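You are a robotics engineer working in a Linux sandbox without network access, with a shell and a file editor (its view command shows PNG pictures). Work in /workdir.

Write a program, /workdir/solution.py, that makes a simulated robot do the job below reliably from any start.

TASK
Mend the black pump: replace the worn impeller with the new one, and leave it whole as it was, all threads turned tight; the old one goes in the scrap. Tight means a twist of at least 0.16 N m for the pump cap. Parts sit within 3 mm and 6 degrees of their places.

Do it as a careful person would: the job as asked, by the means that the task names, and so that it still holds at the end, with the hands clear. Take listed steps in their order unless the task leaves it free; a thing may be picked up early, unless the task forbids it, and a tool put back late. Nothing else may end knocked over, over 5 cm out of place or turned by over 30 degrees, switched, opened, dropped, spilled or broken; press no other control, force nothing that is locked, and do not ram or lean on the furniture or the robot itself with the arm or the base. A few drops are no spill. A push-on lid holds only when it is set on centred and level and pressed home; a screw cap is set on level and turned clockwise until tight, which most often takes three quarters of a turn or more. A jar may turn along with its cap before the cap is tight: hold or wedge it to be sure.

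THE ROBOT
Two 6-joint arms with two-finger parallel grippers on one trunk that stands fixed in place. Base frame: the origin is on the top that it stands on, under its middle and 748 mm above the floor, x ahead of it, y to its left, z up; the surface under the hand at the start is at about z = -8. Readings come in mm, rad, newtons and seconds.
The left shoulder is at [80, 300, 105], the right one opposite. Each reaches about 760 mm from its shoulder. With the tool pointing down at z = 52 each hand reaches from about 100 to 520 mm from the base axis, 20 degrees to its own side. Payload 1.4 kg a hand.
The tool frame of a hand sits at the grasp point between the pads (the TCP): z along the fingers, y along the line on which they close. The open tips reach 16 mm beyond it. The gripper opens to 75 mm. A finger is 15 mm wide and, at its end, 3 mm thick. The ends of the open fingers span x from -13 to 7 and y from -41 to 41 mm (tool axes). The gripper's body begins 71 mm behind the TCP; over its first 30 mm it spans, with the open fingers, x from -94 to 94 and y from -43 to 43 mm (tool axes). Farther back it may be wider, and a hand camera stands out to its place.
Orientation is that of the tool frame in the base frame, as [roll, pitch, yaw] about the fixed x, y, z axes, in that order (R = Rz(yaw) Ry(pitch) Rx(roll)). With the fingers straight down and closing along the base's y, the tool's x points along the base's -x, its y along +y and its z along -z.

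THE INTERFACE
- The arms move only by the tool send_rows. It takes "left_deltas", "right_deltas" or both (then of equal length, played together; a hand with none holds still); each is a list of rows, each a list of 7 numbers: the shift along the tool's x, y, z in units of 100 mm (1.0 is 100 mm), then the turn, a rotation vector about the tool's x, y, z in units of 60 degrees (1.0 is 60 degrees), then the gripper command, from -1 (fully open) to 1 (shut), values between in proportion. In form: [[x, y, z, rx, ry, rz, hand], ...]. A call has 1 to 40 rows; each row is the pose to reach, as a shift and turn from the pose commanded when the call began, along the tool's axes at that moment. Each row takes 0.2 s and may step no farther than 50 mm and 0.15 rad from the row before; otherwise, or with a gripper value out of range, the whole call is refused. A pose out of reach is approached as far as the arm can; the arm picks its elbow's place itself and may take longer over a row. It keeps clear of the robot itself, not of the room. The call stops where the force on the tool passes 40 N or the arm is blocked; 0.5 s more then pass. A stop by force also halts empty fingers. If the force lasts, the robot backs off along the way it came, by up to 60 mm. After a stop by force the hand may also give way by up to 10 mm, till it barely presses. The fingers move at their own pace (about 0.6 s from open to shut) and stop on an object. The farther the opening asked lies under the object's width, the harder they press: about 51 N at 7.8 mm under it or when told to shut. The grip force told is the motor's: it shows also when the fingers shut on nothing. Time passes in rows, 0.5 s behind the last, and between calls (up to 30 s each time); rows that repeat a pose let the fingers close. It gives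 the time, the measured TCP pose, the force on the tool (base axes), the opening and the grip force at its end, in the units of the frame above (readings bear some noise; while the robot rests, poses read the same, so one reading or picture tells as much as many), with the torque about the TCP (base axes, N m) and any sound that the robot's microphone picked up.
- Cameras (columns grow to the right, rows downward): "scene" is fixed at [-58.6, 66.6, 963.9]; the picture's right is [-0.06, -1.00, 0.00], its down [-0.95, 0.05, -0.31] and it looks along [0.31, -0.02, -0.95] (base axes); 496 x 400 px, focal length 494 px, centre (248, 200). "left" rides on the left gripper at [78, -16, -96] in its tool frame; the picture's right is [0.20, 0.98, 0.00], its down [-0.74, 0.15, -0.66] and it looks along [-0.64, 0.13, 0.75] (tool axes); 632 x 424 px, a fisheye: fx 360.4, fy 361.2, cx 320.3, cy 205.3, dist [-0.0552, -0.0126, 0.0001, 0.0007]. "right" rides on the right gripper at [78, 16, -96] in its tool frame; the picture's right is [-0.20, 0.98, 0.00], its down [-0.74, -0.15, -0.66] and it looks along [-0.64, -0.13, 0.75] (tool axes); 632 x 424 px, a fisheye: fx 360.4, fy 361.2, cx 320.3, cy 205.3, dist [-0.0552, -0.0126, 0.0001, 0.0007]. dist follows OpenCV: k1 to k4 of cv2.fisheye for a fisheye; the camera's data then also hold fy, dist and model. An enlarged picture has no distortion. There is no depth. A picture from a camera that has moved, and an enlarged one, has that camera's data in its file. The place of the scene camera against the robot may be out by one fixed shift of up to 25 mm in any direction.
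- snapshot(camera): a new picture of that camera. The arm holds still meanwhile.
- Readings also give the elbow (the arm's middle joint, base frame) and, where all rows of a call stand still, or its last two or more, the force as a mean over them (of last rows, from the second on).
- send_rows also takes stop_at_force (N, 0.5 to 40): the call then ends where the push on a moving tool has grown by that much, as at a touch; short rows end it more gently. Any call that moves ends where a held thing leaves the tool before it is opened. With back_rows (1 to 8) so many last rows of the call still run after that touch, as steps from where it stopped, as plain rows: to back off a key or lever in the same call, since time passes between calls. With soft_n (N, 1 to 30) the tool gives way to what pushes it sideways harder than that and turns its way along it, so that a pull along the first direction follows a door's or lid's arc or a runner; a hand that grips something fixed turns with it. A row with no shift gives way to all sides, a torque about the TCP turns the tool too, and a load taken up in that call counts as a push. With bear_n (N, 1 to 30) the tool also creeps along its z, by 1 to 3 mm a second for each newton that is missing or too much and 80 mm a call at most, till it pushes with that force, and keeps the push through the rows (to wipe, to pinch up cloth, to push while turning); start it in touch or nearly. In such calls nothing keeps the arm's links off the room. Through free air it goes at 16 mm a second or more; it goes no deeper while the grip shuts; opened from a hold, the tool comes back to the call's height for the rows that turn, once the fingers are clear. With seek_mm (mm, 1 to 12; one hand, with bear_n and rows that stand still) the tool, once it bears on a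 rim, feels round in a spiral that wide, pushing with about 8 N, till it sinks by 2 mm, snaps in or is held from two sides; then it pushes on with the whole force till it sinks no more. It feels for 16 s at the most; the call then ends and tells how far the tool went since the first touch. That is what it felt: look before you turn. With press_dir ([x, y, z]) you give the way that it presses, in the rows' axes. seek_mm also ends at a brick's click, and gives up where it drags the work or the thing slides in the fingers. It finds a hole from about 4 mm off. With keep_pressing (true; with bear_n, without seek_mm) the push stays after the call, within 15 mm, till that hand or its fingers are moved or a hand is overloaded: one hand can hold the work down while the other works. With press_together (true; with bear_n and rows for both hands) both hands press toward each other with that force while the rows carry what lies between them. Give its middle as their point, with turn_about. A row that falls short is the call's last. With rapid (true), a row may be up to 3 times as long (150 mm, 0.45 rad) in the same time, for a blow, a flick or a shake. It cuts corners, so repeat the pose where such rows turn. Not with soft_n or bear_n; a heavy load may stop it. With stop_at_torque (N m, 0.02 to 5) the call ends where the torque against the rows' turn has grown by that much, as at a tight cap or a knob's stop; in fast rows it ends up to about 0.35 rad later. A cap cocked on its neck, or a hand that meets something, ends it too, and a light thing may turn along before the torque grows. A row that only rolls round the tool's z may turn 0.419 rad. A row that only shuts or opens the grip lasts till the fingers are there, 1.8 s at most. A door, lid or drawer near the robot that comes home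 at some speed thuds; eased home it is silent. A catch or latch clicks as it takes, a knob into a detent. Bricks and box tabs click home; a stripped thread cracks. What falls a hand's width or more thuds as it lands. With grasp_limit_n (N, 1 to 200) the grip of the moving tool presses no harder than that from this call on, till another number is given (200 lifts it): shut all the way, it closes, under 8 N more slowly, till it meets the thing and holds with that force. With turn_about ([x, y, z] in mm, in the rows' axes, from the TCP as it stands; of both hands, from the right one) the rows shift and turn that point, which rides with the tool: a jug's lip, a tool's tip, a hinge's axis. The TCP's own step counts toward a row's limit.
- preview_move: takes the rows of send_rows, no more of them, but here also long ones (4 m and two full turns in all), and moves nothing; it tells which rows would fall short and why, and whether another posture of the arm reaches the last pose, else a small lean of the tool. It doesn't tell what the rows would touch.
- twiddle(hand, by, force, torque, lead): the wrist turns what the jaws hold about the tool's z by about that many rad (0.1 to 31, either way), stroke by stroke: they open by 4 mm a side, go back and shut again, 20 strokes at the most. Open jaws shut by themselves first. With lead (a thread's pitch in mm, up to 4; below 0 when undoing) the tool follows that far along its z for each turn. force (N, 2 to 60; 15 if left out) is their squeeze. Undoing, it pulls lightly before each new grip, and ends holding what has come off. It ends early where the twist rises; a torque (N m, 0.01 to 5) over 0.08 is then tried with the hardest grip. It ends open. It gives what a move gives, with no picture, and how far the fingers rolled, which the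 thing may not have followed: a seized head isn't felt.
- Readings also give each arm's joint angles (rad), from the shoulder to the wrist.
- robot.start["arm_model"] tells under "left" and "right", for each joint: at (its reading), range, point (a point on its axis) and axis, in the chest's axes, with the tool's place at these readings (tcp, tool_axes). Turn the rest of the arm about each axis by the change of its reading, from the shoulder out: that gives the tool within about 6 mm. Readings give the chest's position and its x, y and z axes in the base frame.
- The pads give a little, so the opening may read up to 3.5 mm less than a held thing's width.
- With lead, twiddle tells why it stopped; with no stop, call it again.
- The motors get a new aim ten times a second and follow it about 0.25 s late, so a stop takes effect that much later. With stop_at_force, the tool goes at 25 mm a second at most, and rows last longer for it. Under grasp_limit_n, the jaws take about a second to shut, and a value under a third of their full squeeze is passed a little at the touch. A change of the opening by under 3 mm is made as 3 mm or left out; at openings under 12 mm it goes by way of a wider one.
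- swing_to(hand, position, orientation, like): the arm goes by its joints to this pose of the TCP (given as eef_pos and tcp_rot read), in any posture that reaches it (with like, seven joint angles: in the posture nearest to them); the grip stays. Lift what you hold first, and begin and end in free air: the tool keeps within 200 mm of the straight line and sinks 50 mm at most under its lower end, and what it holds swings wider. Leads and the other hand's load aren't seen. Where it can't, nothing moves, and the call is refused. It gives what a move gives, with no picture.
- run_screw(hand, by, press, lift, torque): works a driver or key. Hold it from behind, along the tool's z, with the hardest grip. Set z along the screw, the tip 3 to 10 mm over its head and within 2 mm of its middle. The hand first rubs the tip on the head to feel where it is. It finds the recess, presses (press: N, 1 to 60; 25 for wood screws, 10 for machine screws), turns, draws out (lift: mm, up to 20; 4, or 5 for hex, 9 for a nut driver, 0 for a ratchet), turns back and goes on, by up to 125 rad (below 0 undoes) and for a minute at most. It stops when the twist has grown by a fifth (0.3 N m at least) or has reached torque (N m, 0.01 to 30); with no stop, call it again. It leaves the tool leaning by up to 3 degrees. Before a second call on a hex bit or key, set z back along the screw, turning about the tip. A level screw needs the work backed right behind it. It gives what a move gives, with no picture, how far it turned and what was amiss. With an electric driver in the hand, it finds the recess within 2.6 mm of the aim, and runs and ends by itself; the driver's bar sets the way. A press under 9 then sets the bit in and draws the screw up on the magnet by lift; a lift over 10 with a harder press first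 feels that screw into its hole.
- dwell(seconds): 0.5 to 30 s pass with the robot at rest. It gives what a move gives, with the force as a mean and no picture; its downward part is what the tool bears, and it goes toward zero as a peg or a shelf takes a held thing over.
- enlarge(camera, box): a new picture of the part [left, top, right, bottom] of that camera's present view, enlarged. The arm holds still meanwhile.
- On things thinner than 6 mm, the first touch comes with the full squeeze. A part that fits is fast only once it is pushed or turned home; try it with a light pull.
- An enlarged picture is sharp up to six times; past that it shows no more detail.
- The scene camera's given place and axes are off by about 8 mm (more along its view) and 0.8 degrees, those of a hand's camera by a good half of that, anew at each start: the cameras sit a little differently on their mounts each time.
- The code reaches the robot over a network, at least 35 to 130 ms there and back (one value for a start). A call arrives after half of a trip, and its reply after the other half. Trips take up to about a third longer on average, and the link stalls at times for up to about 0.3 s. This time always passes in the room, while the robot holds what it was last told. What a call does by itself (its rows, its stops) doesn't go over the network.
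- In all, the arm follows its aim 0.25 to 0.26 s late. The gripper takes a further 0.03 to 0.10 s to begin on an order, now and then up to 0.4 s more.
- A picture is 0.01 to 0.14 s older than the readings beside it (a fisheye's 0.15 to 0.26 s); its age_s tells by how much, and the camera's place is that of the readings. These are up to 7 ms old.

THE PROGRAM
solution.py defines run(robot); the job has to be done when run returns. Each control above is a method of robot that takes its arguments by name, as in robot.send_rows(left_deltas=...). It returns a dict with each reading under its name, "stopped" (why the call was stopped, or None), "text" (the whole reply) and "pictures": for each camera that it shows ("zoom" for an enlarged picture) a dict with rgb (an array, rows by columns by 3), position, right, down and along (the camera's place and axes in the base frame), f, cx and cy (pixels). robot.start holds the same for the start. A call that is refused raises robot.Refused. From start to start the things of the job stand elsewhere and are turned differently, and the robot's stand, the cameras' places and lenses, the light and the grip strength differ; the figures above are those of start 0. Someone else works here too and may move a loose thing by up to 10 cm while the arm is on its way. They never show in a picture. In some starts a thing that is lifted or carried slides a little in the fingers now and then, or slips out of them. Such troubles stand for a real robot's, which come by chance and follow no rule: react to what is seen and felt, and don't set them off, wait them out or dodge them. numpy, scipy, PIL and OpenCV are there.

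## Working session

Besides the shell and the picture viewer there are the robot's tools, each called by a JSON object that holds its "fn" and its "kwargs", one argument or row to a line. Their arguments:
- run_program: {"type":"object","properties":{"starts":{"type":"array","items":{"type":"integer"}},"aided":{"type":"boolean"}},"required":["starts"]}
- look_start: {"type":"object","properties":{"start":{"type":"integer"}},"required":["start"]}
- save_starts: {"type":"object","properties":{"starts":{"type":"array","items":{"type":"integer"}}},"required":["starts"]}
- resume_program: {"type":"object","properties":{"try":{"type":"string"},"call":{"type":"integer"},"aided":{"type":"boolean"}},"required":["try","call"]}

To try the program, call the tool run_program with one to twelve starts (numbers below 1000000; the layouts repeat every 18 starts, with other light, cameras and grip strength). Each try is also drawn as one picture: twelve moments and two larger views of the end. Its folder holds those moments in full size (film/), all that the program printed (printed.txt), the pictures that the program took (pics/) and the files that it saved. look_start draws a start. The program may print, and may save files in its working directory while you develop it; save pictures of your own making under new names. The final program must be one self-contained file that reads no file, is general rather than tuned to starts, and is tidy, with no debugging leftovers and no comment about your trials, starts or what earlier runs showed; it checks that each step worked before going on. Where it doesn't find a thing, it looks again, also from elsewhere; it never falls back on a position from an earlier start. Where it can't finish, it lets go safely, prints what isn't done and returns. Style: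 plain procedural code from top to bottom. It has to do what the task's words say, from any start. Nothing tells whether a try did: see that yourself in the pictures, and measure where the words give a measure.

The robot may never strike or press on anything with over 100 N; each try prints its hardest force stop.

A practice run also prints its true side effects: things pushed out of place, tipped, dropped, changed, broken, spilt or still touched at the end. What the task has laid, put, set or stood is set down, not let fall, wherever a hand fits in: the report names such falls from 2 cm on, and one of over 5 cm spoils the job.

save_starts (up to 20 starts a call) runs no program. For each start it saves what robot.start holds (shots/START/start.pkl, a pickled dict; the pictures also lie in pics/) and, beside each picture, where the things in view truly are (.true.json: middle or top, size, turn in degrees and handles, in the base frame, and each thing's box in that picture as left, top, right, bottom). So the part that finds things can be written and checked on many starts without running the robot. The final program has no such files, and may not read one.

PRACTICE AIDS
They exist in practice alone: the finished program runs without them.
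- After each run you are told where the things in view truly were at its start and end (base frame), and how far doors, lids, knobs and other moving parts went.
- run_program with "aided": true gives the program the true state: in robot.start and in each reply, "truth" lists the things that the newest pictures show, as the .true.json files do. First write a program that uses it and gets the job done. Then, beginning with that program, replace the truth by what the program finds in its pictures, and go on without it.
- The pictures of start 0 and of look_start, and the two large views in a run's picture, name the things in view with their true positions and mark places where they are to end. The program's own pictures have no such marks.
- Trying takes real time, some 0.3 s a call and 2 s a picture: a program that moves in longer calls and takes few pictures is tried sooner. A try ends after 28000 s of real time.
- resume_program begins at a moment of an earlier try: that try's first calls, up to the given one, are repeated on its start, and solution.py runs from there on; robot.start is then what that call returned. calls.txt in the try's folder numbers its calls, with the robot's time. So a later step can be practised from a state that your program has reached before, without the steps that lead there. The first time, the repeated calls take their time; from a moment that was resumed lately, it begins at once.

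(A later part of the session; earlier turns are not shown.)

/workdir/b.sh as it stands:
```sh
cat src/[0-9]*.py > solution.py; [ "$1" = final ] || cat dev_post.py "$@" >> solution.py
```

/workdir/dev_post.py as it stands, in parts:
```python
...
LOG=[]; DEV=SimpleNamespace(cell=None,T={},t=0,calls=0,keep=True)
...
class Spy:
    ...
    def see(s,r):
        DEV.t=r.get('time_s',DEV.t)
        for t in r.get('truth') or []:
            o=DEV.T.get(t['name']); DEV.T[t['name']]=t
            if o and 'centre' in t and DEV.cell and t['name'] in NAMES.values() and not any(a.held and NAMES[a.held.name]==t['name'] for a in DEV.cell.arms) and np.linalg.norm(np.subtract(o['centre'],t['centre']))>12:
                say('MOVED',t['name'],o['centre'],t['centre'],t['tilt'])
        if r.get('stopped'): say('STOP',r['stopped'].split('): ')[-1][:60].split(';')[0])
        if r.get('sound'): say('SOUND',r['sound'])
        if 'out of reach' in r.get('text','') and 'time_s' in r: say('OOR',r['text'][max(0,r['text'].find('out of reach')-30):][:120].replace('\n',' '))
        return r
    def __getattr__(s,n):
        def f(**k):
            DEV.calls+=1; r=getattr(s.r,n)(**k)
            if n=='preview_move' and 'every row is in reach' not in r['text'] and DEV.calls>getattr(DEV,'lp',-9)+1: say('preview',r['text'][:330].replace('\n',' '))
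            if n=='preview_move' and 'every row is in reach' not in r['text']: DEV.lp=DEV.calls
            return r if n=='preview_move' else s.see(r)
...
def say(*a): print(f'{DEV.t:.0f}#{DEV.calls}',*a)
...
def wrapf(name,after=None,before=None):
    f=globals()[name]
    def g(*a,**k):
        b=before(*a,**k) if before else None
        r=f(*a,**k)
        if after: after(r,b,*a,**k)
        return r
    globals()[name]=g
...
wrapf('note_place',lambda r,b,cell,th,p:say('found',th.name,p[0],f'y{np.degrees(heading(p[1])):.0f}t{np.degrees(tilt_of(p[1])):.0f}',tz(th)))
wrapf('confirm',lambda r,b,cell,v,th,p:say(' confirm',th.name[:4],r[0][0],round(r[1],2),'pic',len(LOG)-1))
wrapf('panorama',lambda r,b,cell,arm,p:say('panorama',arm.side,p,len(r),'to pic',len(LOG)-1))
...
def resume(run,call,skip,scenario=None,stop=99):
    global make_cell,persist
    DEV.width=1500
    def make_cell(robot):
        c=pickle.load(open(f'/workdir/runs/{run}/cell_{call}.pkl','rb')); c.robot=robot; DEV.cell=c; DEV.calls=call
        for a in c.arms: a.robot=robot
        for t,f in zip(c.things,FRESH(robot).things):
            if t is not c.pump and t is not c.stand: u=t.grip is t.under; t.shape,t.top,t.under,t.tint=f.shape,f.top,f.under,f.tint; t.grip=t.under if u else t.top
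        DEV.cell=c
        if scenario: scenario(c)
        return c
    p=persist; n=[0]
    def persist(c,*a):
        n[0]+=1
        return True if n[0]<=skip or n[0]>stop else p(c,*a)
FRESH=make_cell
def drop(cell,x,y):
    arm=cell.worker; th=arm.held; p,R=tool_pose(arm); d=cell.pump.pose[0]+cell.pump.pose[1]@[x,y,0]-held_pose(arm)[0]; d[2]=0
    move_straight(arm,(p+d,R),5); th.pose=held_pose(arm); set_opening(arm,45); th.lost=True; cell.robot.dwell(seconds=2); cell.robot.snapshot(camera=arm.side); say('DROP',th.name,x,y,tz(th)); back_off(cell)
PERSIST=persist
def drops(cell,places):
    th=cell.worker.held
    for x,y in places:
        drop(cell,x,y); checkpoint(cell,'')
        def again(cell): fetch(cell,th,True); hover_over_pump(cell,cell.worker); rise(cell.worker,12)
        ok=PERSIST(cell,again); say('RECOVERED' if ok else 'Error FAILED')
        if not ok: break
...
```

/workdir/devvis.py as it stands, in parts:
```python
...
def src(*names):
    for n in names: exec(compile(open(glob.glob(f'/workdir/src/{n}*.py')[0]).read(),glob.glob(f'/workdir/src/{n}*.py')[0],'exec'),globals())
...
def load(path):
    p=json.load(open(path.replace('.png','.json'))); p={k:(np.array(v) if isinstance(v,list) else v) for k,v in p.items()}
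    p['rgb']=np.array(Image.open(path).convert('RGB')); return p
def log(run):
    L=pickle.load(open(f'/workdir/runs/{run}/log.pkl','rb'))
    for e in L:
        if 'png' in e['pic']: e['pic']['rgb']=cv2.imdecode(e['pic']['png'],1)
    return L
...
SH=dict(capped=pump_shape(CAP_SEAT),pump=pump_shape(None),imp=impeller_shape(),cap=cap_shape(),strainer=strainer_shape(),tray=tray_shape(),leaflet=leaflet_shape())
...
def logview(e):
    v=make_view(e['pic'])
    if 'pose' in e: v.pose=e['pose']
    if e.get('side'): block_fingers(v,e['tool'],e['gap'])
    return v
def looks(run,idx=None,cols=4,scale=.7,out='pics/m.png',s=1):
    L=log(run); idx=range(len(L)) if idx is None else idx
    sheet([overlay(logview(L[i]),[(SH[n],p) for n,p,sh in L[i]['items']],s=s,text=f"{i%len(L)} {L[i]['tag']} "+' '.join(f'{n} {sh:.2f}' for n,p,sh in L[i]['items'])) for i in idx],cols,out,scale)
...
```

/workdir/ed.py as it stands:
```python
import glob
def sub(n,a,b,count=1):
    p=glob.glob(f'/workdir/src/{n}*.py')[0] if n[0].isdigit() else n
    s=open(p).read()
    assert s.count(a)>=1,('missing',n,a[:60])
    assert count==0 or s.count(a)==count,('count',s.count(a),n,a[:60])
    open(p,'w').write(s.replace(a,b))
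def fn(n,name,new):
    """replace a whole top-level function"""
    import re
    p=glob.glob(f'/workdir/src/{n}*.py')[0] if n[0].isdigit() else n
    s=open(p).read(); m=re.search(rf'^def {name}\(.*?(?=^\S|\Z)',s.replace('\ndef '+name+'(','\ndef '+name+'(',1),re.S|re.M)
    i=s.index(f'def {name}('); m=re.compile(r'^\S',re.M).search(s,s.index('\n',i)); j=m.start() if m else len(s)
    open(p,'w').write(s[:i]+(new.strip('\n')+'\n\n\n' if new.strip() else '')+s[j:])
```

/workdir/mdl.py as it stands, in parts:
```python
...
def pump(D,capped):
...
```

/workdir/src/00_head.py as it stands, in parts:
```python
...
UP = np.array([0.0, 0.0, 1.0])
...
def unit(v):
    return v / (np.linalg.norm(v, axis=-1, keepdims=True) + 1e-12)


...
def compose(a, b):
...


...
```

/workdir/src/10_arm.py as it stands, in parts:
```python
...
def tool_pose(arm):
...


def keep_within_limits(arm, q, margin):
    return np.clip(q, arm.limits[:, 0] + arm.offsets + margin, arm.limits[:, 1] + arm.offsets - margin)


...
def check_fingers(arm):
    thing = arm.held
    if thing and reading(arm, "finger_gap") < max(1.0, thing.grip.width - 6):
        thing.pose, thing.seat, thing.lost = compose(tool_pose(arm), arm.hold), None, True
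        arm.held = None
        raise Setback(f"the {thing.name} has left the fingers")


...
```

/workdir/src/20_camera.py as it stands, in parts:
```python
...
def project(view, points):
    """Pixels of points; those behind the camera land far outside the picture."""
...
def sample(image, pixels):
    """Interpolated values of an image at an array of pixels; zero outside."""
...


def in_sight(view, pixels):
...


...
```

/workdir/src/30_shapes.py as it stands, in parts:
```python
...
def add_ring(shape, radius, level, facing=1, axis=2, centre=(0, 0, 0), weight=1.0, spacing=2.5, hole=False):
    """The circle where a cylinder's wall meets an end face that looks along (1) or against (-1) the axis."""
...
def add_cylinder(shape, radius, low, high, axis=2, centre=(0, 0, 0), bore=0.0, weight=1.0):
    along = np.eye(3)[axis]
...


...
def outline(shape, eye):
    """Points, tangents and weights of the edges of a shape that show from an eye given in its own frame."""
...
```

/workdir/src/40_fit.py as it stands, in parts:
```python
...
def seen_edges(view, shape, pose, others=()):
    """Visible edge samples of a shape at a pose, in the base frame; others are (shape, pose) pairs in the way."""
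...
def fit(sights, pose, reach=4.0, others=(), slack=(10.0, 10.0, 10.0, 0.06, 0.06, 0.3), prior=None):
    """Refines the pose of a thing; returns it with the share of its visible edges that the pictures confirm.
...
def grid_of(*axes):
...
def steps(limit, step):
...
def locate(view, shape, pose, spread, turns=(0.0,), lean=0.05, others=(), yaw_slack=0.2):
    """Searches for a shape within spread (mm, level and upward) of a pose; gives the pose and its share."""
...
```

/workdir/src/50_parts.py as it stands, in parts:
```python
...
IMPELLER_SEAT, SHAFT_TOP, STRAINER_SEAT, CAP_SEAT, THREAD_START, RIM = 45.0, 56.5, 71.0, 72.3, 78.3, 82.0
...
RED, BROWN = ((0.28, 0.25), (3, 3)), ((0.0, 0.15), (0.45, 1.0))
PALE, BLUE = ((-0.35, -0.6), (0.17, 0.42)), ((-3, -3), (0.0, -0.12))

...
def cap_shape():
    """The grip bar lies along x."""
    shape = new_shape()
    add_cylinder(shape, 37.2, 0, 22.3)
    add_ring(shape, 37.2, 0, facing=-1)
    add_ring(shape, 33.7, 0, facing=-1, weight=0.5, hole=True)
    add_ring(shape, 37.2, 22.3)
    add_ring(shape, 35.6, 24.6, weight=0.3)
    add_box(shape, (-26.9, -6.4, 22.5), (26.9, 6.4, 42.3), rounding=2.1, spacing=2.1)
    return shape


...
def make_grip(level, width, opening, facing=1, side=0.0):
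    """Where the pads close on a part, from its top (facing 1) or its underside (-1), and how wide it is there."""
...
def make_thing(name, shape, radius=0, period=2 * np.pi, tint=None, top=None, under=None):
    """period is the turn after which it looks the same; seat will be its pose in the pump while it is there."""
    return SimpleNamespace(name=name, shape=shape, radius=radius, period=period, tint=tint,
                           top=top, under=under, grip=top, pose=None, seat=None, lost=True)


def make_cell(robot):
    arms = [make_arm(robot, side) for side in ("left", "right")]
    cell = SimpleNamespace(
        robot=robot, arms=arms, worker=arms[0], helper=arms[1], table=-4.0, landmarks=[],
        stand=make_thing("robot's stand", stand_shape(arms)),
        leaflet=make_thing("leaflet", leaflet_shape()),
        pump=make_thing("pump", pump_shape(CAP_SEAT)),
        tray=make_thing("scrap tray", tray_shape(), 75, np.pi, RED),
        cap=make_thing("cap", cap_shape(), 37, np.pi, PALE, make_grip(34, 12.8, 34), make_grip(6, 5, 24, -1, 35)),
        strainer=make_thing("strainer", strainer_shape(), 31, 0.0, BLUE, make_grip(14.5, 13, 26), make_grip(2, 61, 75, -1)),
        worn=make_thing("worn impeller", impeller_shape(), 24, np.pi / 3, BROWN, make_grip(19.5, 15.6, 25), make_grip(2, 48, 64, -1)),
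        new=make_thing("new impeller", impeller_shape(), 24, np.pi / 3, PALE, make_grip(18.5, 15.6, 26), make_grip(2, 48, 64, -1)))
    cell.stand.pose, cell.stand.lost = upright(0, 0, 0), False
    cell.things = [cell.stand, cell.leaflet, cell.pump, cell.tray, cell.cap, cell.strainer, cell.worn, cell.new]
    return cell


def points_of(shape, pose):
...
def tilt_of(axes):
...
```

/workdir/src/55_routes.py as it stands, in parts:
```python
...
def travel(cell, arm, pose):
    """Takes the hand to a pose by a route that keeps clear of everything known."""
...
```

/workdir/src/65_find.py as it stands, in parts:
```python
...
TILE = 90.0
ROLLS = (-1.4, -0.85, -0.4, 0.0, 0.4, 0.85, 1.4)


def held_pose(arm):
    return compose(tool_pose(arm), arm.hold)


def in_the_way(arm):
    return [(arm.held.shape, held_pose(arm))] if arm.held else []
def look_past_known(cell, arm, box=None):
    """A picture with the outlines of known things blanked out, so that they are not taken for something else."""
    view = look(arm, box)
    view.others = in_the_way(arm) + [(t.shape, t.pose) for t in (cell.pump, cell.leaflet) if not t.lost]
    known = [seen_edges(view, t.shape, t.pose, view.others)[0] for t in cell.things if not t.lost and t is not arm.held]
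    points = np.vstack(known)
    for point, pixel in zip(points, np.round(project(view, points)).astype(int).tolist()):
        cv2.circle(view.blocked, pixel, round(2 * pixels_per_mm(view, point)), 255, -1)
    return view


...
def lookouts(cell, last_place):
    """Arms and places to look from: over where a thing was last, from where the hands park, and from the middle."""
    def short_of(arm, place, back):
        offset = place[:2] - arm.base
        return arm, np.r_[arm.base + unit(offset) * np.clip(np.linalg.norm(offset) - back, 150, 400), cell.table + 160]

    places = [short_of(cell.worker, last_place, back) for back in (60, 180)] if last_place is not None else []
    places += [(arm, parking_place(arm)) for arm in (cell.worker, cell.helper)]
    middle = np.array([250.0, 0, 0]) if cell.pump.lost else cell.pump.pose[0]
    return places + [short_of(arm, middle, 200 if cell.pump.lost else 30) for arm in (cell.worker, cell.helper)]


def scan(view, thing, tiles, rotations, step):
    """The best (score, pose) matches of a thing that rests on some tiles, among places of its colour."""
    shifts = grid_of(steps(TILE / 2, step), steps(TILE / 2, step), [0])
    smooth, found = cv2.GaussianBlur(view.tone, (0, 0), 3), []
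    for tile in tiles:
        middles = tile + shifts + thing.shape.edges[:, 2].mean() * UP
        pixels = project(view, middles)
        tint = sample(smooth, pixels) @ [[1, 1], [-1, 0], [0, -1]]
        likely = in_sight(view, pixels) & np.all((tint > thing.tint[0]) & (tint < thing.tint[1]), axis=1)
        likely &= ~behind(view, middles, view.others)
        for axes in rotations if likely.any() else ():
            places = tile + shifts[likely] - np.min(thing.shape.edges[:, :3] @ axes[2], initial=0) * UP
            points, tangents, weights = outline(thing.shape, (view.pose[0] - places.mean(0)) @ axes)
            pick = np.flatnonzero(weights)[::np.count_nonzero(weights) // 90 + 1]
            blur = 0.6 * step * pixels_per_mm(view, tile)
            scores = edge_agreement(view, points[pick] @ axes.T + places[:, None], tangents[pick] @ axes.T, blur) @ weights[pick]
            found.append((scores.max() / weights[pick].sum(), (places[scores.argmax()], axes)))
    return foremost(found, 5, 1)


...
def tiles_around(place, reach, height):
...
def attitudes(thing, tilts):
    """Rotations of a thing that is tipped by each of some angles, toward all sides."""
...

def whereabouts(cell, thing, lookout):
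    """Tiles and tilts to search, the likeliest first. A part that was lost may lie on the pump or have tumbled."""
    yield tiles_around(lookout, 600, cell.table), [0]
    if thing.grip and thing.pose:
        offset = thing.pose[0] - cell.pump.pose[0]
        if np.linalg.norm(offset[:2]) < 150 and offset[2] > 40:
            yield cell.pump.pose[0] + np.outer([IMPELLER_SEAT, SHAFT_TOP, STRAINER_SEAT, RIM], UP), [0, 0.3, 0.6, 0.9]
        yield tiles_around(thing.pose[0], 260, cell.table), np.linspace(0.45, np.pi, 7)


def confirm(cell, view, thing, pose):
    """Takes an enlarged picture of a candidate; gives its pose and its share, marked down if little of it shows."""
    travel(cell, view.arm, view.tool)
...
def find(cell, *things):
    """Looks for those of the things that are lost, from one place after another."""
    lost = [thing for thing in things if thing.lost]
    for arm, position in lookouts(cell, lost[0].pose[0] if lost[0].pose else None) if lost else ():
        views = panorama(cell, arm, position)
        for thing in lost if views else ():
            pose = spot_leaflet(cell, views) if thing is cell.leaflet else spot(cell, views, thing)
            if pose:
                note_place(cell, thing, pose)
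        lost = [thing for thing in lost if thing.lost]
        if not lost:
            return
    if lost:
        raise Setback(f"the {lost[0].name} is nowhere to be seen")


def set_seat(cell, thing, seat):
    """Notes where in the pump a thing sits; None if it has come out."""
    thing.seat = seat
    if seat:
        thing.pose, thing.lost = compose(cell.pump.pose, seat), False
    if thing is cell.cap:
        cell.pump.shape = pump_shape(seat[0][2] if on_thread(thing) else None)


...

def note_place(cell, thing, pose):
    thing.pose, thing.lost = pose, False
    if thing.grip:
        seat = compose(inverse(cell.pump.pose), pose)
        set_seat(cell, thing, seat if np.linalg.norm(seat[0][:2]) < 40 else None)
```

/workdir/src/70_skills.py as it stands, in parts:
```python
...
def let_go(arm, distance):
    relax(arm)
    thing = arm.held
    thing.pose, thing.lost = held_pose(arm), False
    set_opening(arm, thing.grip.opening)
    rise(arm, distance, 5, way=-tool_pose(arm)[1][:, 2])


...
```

```bash
cd /workdir && cp -r src bak/src_048 && python - <<'E'
exec(open('ed.py').read())
sub('50','''    add_cylinder(shape, 37.2, 0, 22.3)
    add_ring(shape, 37.2, 0, facing=-1)
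    add_ring(shape, 33.7, 0, facing=-1, weight=0.5, hole=True)
''','''    add_cylinder(shape, 37.2, 0, 22.3, bore=34)
    shape.solids.append(("tube", 2, np.zeros(3), 20.6, 22.3, 35, 0))
    add_ring(shape, 37.2, 0, facing=-1)
    add_ring(shape, 34, 0, facing=-1, hole=True)
    add_ring(shape, 34, 20.3, facing=-1, weight=0.6, hole=True)
''')
sub('50','make_grip(6, 5, 24, -1, 35)','make_grip(6, 3.2, 24, -1, 35.5)')
fn('65','confirm','''
def evidence(view, thing, pose):
    """Refines a pose; gives it with the number of edges confirmed beyond those that chance would give."""
    pose, share = fit([(view, thing.shape)], pose, 5, view.others, (8, 8, 3, 0.2, 0.2, 0.3))
    return (share - 0.35) * seen_edges(view, thing.shape, pose, view.others)[2].sum(), pose


def likeliest_attitude(view, thing, pose):
    """Compares the ways in which a part may lie at about the same place."""
    points = points_of(thing.shape, pose)
    tile = np.r_[points.mean(0)[:2], points[:, 2].min()]
    starts = [match[1] for tilt in (0, *TUMBLED) for match in scan(view, thing, [tile], attitudes(thing, [tilt]), 4, 12)[:1]]
    return max((evidence(view, thing, start) for start in (pose, *starts)), key=lambda found: found[0])[1]


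def confirm(cell, view, thing, pose):
    """Takes an enlarged picture of a candidate; gives its pose and its share, marked down if little of it shows."""
    travel(cell, view.arm, view.tool)
    pixels = project(view, points_of(thing.shape, pose))
    middle, half = (pixels.max(0) + pixels.min(0)) / 2, max(45, 0.7 * np.ptp(pixels, axis=0).max())
    close = look_past_known(cell, view.arm, np.clip([middle - half, middle + half], 0, view.size).astype(int).ravel().tolist())
    if thing.grip and thing.pose:
        pose = likeliest_attitude(close, thing, pose)
    spread = (10, 1 if thing is cell.tray and view.arm is cell.worker else 8)
    lean = 0.05 if tilt_of(pose[1]) < 0.2 else 0.3
    pose, share = locate(close, thing.shape, pose, spread, steps(min(0.24, thing.period), 0.08), lean, close.others)
    whole = outline(thing.shape, (close.pose[0] - pose[0]) @ pose[1])[2].sum()
    return pose, share * min(1, 2 * seen_edges(close, thing.shape, pose, close.others)[2].sum() / whole)
''')
sub('65','def scan(view, thing, tiles, rotations, step):','def scan(view, thing, tiles, rotations, step, reach=TILE / 2):')
sub('65','grid_of(steps(TILE / 2, step), steps(TILE / 2, step), [0])','grid_of(steps(reach, step), steps(reach, step), [0])')
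sub('65','np.linspace(0.45, np.pi, 7)\n','TUMBLED\n')
sub('65','ROLLS = (','TUMBLED = np.linspace(0.45, np.pi, 7)\nROLLS = (')
E
cat > /tmp/t.py <<'E'
exec(open('devvis.py').read()); src('55','60','65')
TH={'cap':make_thing('cap',SH['cap'],37,np.pi,PALE),'strainer':make_thing('s',SH['strainer'],31,0.0,BLUE),'new impeller':make_thing('n',SH['imp'],24,np.pi/3,PALE),'worn impeller':make_thing('w',SH['imp'],24,np.pi/3,BROWN)}
ev=evidence
def evidence(*a):
    r=ev(*a); R.append(f'{r[0]:.0f}@{np.degrees(tilt_of(r[1][1])):.0f}'); return r
for run,idx in eval(sys.argv[1]):
    L=log(run)
    for i in idx:
        e=L[i]; v=logview(e); v.others=[]; n,p,s=e['items'][-1]; R=[]; t=time.time()
        q=likeliest_attitude(v,TH[n],p); print(run,i,n,round(s,2),'->',q[0],round(np.degrees(tilt_of(q[1]))),' '.join(R),f'{time.time()-t:.1f}s')
E
python /tmp/t.py "[('048_start71',[6,21,35,36,43,63,73,77,91,104,118]),('046_start71',[23])]"; grep -h "confirm new" runs/045_*/dev.txt | head -30
```

```text
048_start71 6 cap 0.73 -> [ 249.44 -472.88   -5.43] 0 97@0 96@0 -36@31 -36@55 -45@76 -31@112 -52@124 -41@157 -13@178 0.9s
048_start71 21 cap 0.77 -> [  96.42 -501.79   -5.71] 0 106@0 106@0 10@26 31@51 14@78 23@101 13@126 -13@155 10@178 0.8s
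048_start71 35 cap 0.3 -> [ 418.2  -149.36   27.16] 33 -15@1 -17@2 17@33 3@52 -4@70 -15@104 -20@127 -13@153 -37@177 0.9s
048_start71 36 cap 0.23 -> [ 438.99 -147.26   35.93] 148 -38@4 -37@3 -2@32 -38@47 -24@74 -25@106 -44@126 50@148 -38@175 0.9s
048_start71 43 cap 0.6 -> [ 438.97 -147.6    35.51] 147 69@147 -28@7 35@33 6@51 -21@79 -19@103 -36@128 68@147 -36@177 0.9s
048_start71 63 cap 0.63 -> [  88.41 -436.38   13.79] 1 70@1 72@1 7@30 15@48 11@78 -10@99 -14@130 5@155 49@177 0.8s
048_start71 73 cap 0.47 -> [  92.6  -437.88   37.81] 179 30@1 30@1 7@25 8@48 -6@73 -21@110 11@134 31@158 119@179 1.0s
048_start71 77 cap 0.67 -> [  91.7  -436.87   37.56] 179 56@156 -1@2 16@27 6@50 -7@71 -18@116 2@129 58@156 120@179 0.9s
048_start71 91 cap 0.61 -> [  91.94 -436.78   29.38] 152 46@152 -3@6 9@21 7@55 -12@69 -14@113 6@138 31@158 39@178 0.9s
048_start71 104 cap 0.81 -> [  90.59 -436.5    38.02] 179 111@179 9@2 26@24 2@51 -12@75 -6@113 15@138 58@155 112@179 0.9s
048_start71 118 cap 0.64 -> [  91.54 -437.15   37.72] 179 44@156 16@3 33@27 4@50 -9@70 -17@115 3@129 43@156 120@179 0.9s
046_start71 23 new impeller 0.7 -> [ 389.57 -134.17   -5.28] 1 70@1 70@1 -13@18 -24@50 -18@75 -17@106 -7@127 3@151 20@175 0.5s
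144#120  confirm new  [367.7  37.1  -2.8] 0.0 pic 23
149#124  confirm new  [ 254.9 -155.9   -9.9] 0.6 pic 24
129#118  confirm new  [280.  127.1   4.7] 0.17 pic 23
133#122  confirm new  [280.5 126.8   4.4] 0.14 pic 24
136#126  confirm new  [ 358.2 -173.4   -3.9] 0.57 pic 25
189#173  confirm new  [ 235.6 -377.6   -7.2] 0.72 pic 34
140#129  confirm new  [ 482.2 -212.7   -6.7] 0.57 pic 26
136#125  confirm new  [ 448.2 -429.7  -10.4] 0.61 pic 25
134#118  confirm new  [262.  -52.   -2.4] 0.59 pic 23
130#121  confirm new  [202.7 -34.2  -4.5] 0.58 pic 24
394#340  confirm new  [140.8 -38.1  -0.4] 0.71 pic 47
124#118  confirm new  [435.   -3.4  -2.8] 0.0 pic 23
127#122  confirm new  [426.1  16.9  -2.8] 0.0 pic 24
130#126  confirm new  [314.8  99.4  -3.3] 0.27 pic 25
133#130  confirm new  [438.  -24.1  -2.8] 0.0 pic 26
168#173  confirm new  [346.1 -92.7 -14.3] 0.64 pic 34
127#118  confirm new  [ 576.5 -424.2   -2.6] 0.61 pic 23
129#118  confirm new  [-40.8  83.7   5.5] 0.31 pic 23
138#123  confirm new  [ 28.4 384.5   1.3] 0.1 pic 24
146#128  confirm new  [27.4 97.   3.2] 0.16 pic 25
154#133  confirm new  [127.9 345.7  -2.2] 0.13 pic 26
189#176  confirm new  [ 231.  -121.9   -7.1] 0.59 pic 34
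173#171  confirm new  [ 371.6 -391.6   -4. ] 0.72 pic 34
189#174  confirm new  [ 387.4 -134.6   -6.8] 0.68 pic 34
444#378  confirm new  [ 324.7 -232.1   85.8] 0.34 pic 57
448#382  confirm new  [ 320.4 -229.3   93.1] 0.34 pic 58
451#386  confirm new  [ 325.7 -233.5   82.3] 0.28 pic 59
454#390  confirm new  [ 318.5 -258.7   52.4] 0.25 pic 60
487#394  confirm new  [ 319.6 -225.8  109.4] 0.63 pic 61
538#459  confirm new  [ 323.  -254.6   85.3] 0.31 pic 71
```

```bash
cd /workdir && python - <<'E'
exec(open('ed.py').read())
sub('65','[tilt]), 4, 12)','[tilt]), 4, 20)')
sub('dev_post.py',"say('preview',r['text'][:330]","say('preview',r['text'][30:110]")
sub('dev_post.py',"    DEV.width=1500\n","    DEV.width=200\n")
sub('dev_post.py',"if 'out of reach' in r.get('text','') and 'time_s' in r: say('OOR',r['text'][max(0,r['text'].find('out of reach')-30):][:120]","if 'out of reach' in r.get('text','') and 'time_s' in r: say('OOR',r['text'][r['text'].find('out of reach')+48:][:80]")
E
cat > /tmp/x.py <<'E'
resume('046_start64',229,99,lambda c:drops(c,[(12,5),(25,-5),(45,10),(0,-42),(-45,5),(70,0)]),0)
E
sh b.sh /tmp/x.py
```

```text
(no output)
```

{"fn": "resume_program", "kwargs": {
  "try": "046_start64",
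  "call": 229,
  "aided": true
}}

```text
start 64: the program ran to its end; ended at 813 s after 984 calls; force stops 0; side effects: none; picture: runs/049_start64/film.png
truly, at the start (base frame, mm): new impeller middle [226.0, -76.0, 11.0], turned 131.0 degrees; pump cap middle [282.0, 118.0, 93.0], turned 8.0 degrees; scrap tray top [439.0, 244.0, 3.0], turned -161.0 degrees; scrap middle [439.0, 244.0, 11.0], turned -161.0 degrees; leaflet middle [513.0, -60.0, 131.0], turned -148.0 degrees
truly, at the end (base frame, mm): new impeller middle [226.0, -76.0, 11.0], turned 131.0 degrees; coin strainer middle [282.0, 118.0, 82.0], turned -132.0 degrees; pump cap middle [297.0, 341.0, 20.0], turned -171.0 degrees; worn impeller middle [282.0, 118.0, 56.0], turned -137.0 degrees; scrap tray top [439.0, 244.0, 3.0], turned -161.0 degrees; scrap middle [439.0, 244.0, 11.0], turned -161.0 degrees; leaflet middle [513.0, -60.0, 131.0], turned -148.0 degrees
294#231 MOVED coin strainer [276.0, 108.0, 111.0] [282.0, 118.0, 82.0] 22 | 296#233 DROP strainer 12 5 T[282, 118, 82]y-132t22 | Setback: neither hand can get at the strainer | Setback: neither hand c [507s cpu 50, 0 pecks, 82 pics]
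```

```bash
cd /workdir && cut -c1-160 runs/049_start64/dev.txt | head -150
```

```text
294#231 MOVED coin strainer [276.0, 108.0, 111.0] [282.0, 118.0, 82.0] 22
296#233 DROP strainer 12 5 T[282, 118, 82]y-132t22
296#233 BACK OFF pic -1
325#272 panorama left [229.  147.4 162.7] 7 to pic 6
332#276  confirm stra [-57.4  -7.6  30.8] 0.34 pic 7
336#280  confirm stra [-39.3 -24.7  20.9] 0.29 pic 8
340#284  confirm stra [-175.5 -142.4   32.4] 0.66 pic 9
340#284 found strainer [-175.5 -142.4   32.4] y36t78 T[282, 118, 82]y-132t22
340#285 preview w 1 (row 1: the arm would meet the robot's body; short by 341.0 mm and 1.344 rad
Setback: neither hand can get at the strainer
340#328 BACK OFF pic 9
350#332 preview w 1 (row 1: the arm would meet the robot's body; short by 164.0 mm and 0.209 rad
350#334 panorama left [-128.   -53.1  162.7] 0 to pic 9
352#335 panorama left [-90.9  16.5 162.7] 0 to pic 9
378#371 panorama left [210.1 297.1 165. ] 7 to pic 16
390#377  confirm stra [293.5 350.2  23.2] 0.39 pic 17
394#381  confirm stra [298.5 352.4  23.3] 0.39 pic 18
401#385  confirm stra [315.6  83.8  29.7] 0.04 pic 19
406#389  confirm stra [295.9 363.5  17.1] 0.25 pic 20
418#395  confirm stra [-111.  -247.    33.6] 0.61 pic 21
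418#395 found strainer [-111.  -247.    33.6] y-119t106 T[282, 118, 82]y-132t22
418#396 preview ow 1 (row 1: joint 4 at its end (1 is at the shoulder); short by 305.0 mm and 1.
Setback: neither hand can get at the strainer
418#478 BACK OFF pic 21
435#481 panorama left [-59.3 -81.8 162.7] 0 to pic 21
436#482 panorama left [-57.3 -75.2 162.7] 0 to pic 21
459#518 panorama left [210.1 297.1 165. ] 7 to pic 28
472#524  confirm stra [296.5 349.9  19.6] 0.43 pic 29
476#528  confirm stra [296.9 352.3  27.6] 0.36 pic 30
480#532  confirm stra [-105.1 -145.9   33.4] 0.38 pic 31
486#536  confirm stra [287.9 352.4  25.6] 0.36 pic 32
492#540  confirm stra [-107.2 -240.7   37. ] 0.61 pic 33
492#540 found strainer [-107.2 -240.7   37. ] y-120t106 T[282, 118, 82]y-132t22
492#541 preview ow 1 (row 1: joint 4 at its end (1 is at the shoulder); short by 263.0 mm and 2.
Setback: neither hand can get at the strainer
492#628 BACK OFF pic 33
509#631 panorama left [-58.2 -82.2 162.7] 0 to pic 33
510#632 panorama left [-54.  -68.7 162.7] 0 to pic 33
533#668 panorama left [210.1 297.1 165. ] 7 to pic 40
545#674  confirm stra [296.3 350.4  18.5] 0.4 pic 41
549#678  confirm stra [305.6 356.6  29.5] 0.24 pic 42
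555#682  confirm stra [323.7  87.9  26.8] 0.06 pic 43
563#687  confirm stra [ -60.9 -125.8   13.4] 0.46 pic 44
566#691  confirm stra [-115.8 -262.    31.8] 0.63 pic 45
566#691 found strainer [-115.8 -262.    31.8] y-118t106 T[282, 118, 82]y-132t22
566#692 preview ow 1 (row 1: joint 4 at its end (1 is at the shoulder); short by 300.0 mm and 1.
Setback: neither hand can get at the strainer
566#768 BACK OFF pic 45
582#771 panorama left [-59.4 -81.8 162.7] 0 to pic 45
583#772 panorama left [-59.4 -81.8 162.7] 0 to pic 45
606#808 panorama left [210.1 297.1 165. ] 7 to pic 52
619#814  confirm stra [295.6 350.   20.4] 0.4 pic 53
623#818  confirm stra [298.9 352.5  22.5] 0.39 pic 54
627#822  confirm stra [ -99.8 -137.7   33. ] 0.37 pic 55
636#827  confirm stra [318.7  78.8  33.8] 0.06 pic 56
644#832  confirm stra [-114.6 -256.1   30.4] 0.64 pic 57
644#832 found strainer [-114.6 -256.1   30.4] y-119t107 T[282, 118, 82]y-132t22
644#833 preview ow 1 (row 1: joint 4 at its end (1 is at the shoulder); short by 303.0 mm and 1.
Setback: neither hand can get at the strainer
644#915 BACK OFF pic 57
660#918 panorama left [-59.8 -81.7 162.7] 0 to pic 57
661#919 panorama left [-59.8 -81.7 162.7] 0 to pic 57
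684#955 panorama left [210.1 297.1 165. ] 7 to pic 64
696#961  confirm stra [294.  349.8  26.4] 0.39 pic 65
700#965  confirm stra [297.  352.5  27.1] 0.39 pic 66
706#969  confirm stra [319.5  78.4  32. ] 0.06 pic 67
712#973  confirm stra [296.9 374.8  23.6] 0.18 pic 68
724#979  confirm stra [-109.1 -244.8   32.6] 0.6 pic 69
724#979 found strainer [-109.1 -244.8   32.6] y-120t106 T[282, 118, 82]y-132t22
724#980 preview ow 1 (row 1: joint 4 at its end (1 is at the shoulder); short by 300.0 mm and 1.
Setback: neither hand can get at the strainer
724#1067 BACK OFF pic 69
741#1070 panorama left [-58.6 -82.1 162.7] 0 to pic 69
742#1071 panorama left [-55.7 -72.9 162.7] 0 to pic 69
766#1107 panorama left [210.1 297.1 165. ] 7 to pic 76
778#1113  confirm stra [297.2 350.   18.2] 0.42 pic 77
782#1117  confirm stra [297.3 354.6  23. ] 0.29 pic 78
788#1121  confirm stra [321.2  81.    9.9] 0.04 pic 79
793#1125  confirm stra [295.7 355.6  23.3] 0.37 pic 80
799#1129  confirm stra [ -99.2 -247.4   29.7] 0.61 pic 81
799#1129 found strainer [ -99.2 -247.4   29.7] y-119t107 T[282, 118, 82]y-132t22
799#1130 preview ow 1 (row 1: joint 4 at its end (1 is at the shoulder); short by 297.0 mm and 1.
Setback: neither hand can get at the strainer
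799#1213 Error FAILED
The pump is mended.
```

```bash
cd /workdir && python /tmp/t.py "[('049_start64',[9,21,44,29])]"; python - <<'E'
exec(open('devvis.py').read())
looks('049_start64',[9,21,44,29,1,2,3,4],4,0.5)
E
```

```text
049_start64 9 strainer 0.66 -> [-174.55 -141.6    32.64] 78 51@78 -41@2 -47@26 -39@55 46@78 -2@100 -18@129 -18@150 -21@176 0.4s
049_start64 21 strainer 0.61 -> [-114.47 -261.22   33.33] 74 17@106 -27@3 -32@25 -33@50 41@74 40@107 -3@121 -8@145 -24@177 0.3s
049_start64 44 strainer 0.46 -> [ -67.05 -129.79   11.57] 26 12@27 -31@8 22@26 -18@52 -8@77 -13@94 -18@130 -10@154 -18@178 0.3s
049_start64 29 strainer 0.43 -> [297.53 349.92  18.21] 158 5@158 -50@1 -38@24 -35@52 -40@78 -9@100 -1@125 -2@149 2@162 0.5s
```

View /workdir/pics/m.png

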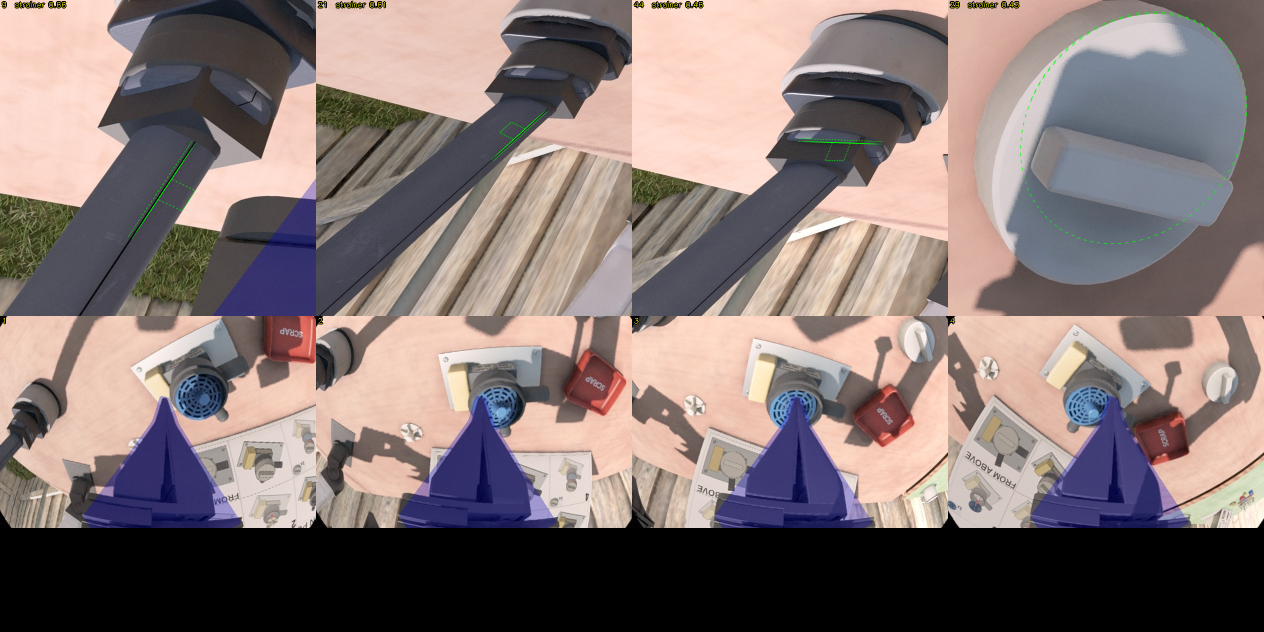

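```bash
cd /workdir && python - <<'E'
exec(open('devvis.py').read())
S={}
for f in sorted(glob.glob('runs/04[256]_*/log.pkl')):
    run=f.split('/')[1]
    L=pickle.load(open(f,'rb'))
    for e in L:
        for n,p,s in e['items'][-1:]:
            if n in('strainer','worn impeller') and s>0.5 and 'pose' in e:
                e['pic']['rgb']=cv2.imdecode(e['pic']['png'],1)
                v=logview(e); m=p[0]+SH[n].edges[:,2].mean()*UP; px=project(v,m[None])
                if in_sight(v,px)[0]:
                    t=sample(cv2.GaussianBlur(v.tone,(0,0),7),px)@[[1,1],[-1,0],[0,-1]]; S.setdefault(n,[]).append(t[0])
for n in S: print(n,len(S[n]),'\n',np.percentile(S[n],[0,2,10,50,90,98,100],axis=0).T)
E
```

```text
strainer 134 
 [[-0.71 -0.67 -0.62 -0.45 -0.35 -0.31 -0.3 ]
 [-1.21 -1.2  -1.11 -0.91 -0.7  -0.61 -0.61]]
worn impeller 98 
 [[0.05 0.12 0.18 0.28 0.36 0.37 0.37]
 [0.2  0.27 0.43 0.57 0.67 0.71 0.79]]
```

```bash
cd /workdir && python - <<'E'
exec(open('ed.py').read())
sub('50','((-3, -3), (0.0, -0.12))','((-3, -3), (-0.1, -0.28))')
sub('50','pose=None, seat=None, lost=True)','pose=None, seat=None, lost=True, left_at=None)')
sub('65','for t in (cell.pump, cell.leaflet) if not t.lost]','for t in (cell.stand, cell.pump, cell.leaflet) if not t.lost]')
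sub('65','for back in (60, 180)]','for back in (0, 170)]')
fn('65','whereabouts','''
def whereabouts(cell, thing, lookout):
    """Tiles and tilts to search, the likeliest first. A part that was lost may lie on the pump or have tumbled."""
    searches = [(tiles_around(lookout, 600, cell.table), [0])]
    if thing.grip and thing.pose:
        searches.append((tiles_around(thing.left_at, 330, cell.table), TUMBLED))
        on_pump = cell.pump.pose[0] + np.outer([IMPELLER_SEAT, SHAFT_TOP, STRAINER_SEAT, RIM], UP)
        over_pump = np.linalg.norm((thing.left_at - cell.pump.pose[0])[:2]) < 60
        searches.insert(0 if over_pump else 2, (on_pump, [0, 0.3, 0.6]))
        searches.append((np.vstack([on_pump, tiles_around(on_pump[0], TILE, cell.table + 37)]), [0, *TUMBLED]))
    return searches
''')
sub('65','''    whole = outline(thing.shape, (close.pose[0] - pose[0]) @ pose[1])[2].sum()
    return pose, share * min(1, 2 * seen_edges(close, thing.shape, pose, close.others)[2].sum() / whole)
''','''    eye = (close.pose[0] - pose[0]) @ pose[1]
    shown = seen_edges(close, thing.shape, pose, close.others)[2].sum() / outline(thing.shape, eye)[2].sum()
    return pose, share * min(1, 2 * shown, 4 * abs(unit(eye)[2]))
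''')
sub('65','marked down if little of it shows."""','marked down if it is hidden or edge-on."""')
sub('65','"""Takes an enlarged picture of a candidate; gives its pose and its share,','"""Enlarges a candidate; gives its pose and its share,')
sub('65','lookouts(cell, lost[0].pose[0] if lost[0].pose else None)','lookouts(cell, lost[0].left_at)')
sub('65','''def note_place(cell, thing, pose):
    thing.pose, thing.lost = pose, False
''','''def note_place(cell, thing, pose):
    thing.pose, thing.lost = pose, False
    if thing.left_at is None and thing is not cell.pump:
        thing.left_at = pose[0]
''')
sub('10','''        thing.pose, thing.seat, thing.lost = compose(tool_pose(arm), arm.hold), None, True
''','''        thing.pose, thing.seat, thing.lost = held_pose(arm), None, True
        thing.left_at = thing.pose[0]
''')
sub('65','''def held_pose(arm):
    return compose(tool_pose(arm), arm.hold)


''','')
sub('10','def keep_within_limits(','''def held_pose(arm):
    return compose(tool_pose(arm), arm.hold)


def keep_within_limits(''')
sub('70','''    thing.pose, thing.lost = held_pose(arm), False
''','''    thing.pose, thing.lost = held_pose(arm), False
    thing.left_at = thing.pose[0]
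''')
sub('65','''        thing.pose, thing.lost = compose(cell.pump.pose, seat), False
''','''        thing.pose, thing.lost = compose(cell.pump.pose, seat), False
        thing.left_at = thing.pose[0]
''')
sub('dev_post.py',"th.pose=held_pose(arm); set_opening","th.pose=held_pose(arm); th.left_at=th.pose[0]; set_opening")
sub('dev_post.py',"        for t,f in zip(c.things,FRESH(robot).things):\n","        for t,f in zip(c.things,FRESH(robot).things):\n            t.__dict__.setdefault('left_at',t.pose[0]); [t.__dict__.setdefault(k,v) for k,v in f.__dict__.items()]\n")
sub('dev_post.py',"wrapf('confirm',lambda r,b,cell,v,th,p:say(' confirm',th.name[:4],r[0][0],round(r[1],2),'pic',len(LOG)-1))","wrapf('confirm',lambda r,b,cell,v,th,p:r[1]>.4 and say(' confirm',th.name[:4],r[0][0],f't{np.degrees(tilt_of(r[0][1])):.0f}',round(r[1],2),'pic',len(LOG)-1))")
E
sh b.sh /tmp/x.py
```

```text
(no output)
```

{"fn": "resume_program", "kwargs": {
  "try": "046_start64",
  "call": 229,
  "aided": true
}}

```text
start 64: the program ran to its end; ended at 661 s after 357 calls; force stops 0; side effects: none; picture: runs/050_start64/film.png
truly, at the start (base frame, mm): new impeller middle [226.0, -76.0, 11.0], turned 131.0 degrees; pump cap middle [282.0, 118.0, 93.0], turned 8.0 degrees; scrap tray top [439.0, 244.0, 3.0], turned -161.0 degrees; scrap middle [439.0, 244.0, 11.0], turned -161.0 degrees; leaflet middle [513.0, -60.0, 131.0], turned -148.0 degrees
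truly, at the end (base frame, mm): new impeller middle [226.0, -76.0, 11.0], turned 131.0 degrees; coin strainer middle [282.0, 118.0, 82.0], turned -132.0 degrees; pump cap middle [297.0, 341.0, 20.0], turned -171.0 degrees; worn impeller middle [282.0, 118.0, 56.0], turned -137.0 degrees; scrap tray top [439.0, 244.0, 3.0], turned -161.0 degrees; scrap middle [439.0, 244.0, 11.0], turned -161.0 degrees; leaflet middle [513.0, -60.0, 131.0], turned -148.0 degrees
294#231 MOVED coin strainer [276.0, 108.0, 111.0] [282.0, 118.0, 82.0] 22 | 296#233 DROP strainer 12 5 T[282, 118, 82]y-132t22 | 366#308 STOP the arm was blocked (hand on something outside) | Setback: [321s cpu 32, 0 pecks, 53 pics]
```

```bash
cd /workdir && cut -c1-130 runs/050_start64/dev.txt | grep -v "preview\|BACK" | head -110
```

```text
294#231 MOVED coin strainer [276.0, 108.0, 111.0] [282.0, 118.0, 82.0] 22
296#233 DROP strainer 12 5 T[282, 118, 82]y-132t22
325#272 panorama left [273.6 107.1 162.7] 7 to pic 6
332#276  confirm stra [281.6 113.8  68.3] t48 0.48 pic 7
336#280  confirm stra [282.6 122.9  81.6] t174 0.57 pic 8
336#280 found strainer [282.6 122.9  81.6] y-43t174 T[282, 118, 82]y-132t22
336#281 take left strainer T[282, 118, 82]y-132t22
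354#300  at [-1.6 -0.4 10.1
360#305 hold stra [-0.3  1.3  0.7][-3.1  4.4  0.4] T[282, 118, 82]y-132t22
366#308 STOP the arm was blocked (hand on something outside)
Setback: the strainer has left the fingers
369#310 STOP the held thing left the tool
Setback: the left arm was stopped on its way
398#349 panorama left [271.5 137.7 162.7] 7 to pic 18
401#353  confirm stra [274.5 109.8  73.4] t136 0.66 pic 19
401#353 found strainer [274.5 109.8  73.4] y114t136 T[282, 118, 82]y-132t22
410#366 take right strainer T[282, 118, 82]y-132t22
438#393  at [ 2.3 -3.9 12.3
Setback: the fingers have missed the strainer
488#441 panorama left [274.5 109.8 162.7] 7 to pic 28
496#446  confirm stra [280.8 115.5  76.1] t22 0.87 pic 29
496#446 found strainer [280.8 115.5  76.1] y123t22 T[282, 118, 82]y-132t22
496#447 take left strainer T[282, 118, 82]y-132t22
516#465  at [-2.  -1.1 23.6
Setback: the fingers have missed the strainer
552#508 panorama left [280.8 115.5 162.7] 7 to pic 38
555#512  confirm stra [282.  117.9  69.8] t55 0.52 pic 39
560#516  confirm stra [283.9 120.8  68.2] t19 0.43 pic 40
565#520  confirm stra [277.  108.9  91.7] t15 0.48 pic 41
571#524  confirm stra [277.6 123.4  85.7] t8 0.49 pic 42
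618#554  confirm stra [279.8 115.   75.7] t102 0.59 pic 49
618#554 found strainer [279.8 115.   75.7] y158t102 T[282, 118, 82]y-132t22
625#558 take right strainer T[282, 118, 82]y-132t22
Setback: the pump does not show
646#570 take right strainer T[282, 118, 82]y-132t22
Setback: the pump does not show
656#580 take right strainer T[282, 118, 82]y-132t22
Setback: the pump does not show
660#586 Error FAILED
The pump is mended.
```

```bash
cd /workdir && python - <<'E'
exec(open('devvis.py').read())
looks('050_start64',[7,8,19,29,30,31,39,49,50,51,3,11],4,0.5)
E
grep -n "" runs/050_start64/calls.txt | sed -n 1,3p | cut -c1-200;  awk '{print}' runs/050_start64/calls.txt | grep -E " 51[4-9]\.| 520\." | cut -c1-250
```

```text
1:1 0.1 s preview_move
2:2 3.8 s send_rows
3:3 4.8 s send_rows
464 514.6 s send_rows
465 516.4 s send_rows
466 517.2 s send_rows
467 518.5 s send_rows
468 519.7 s send_rows
469 520.6 s send_rows
```

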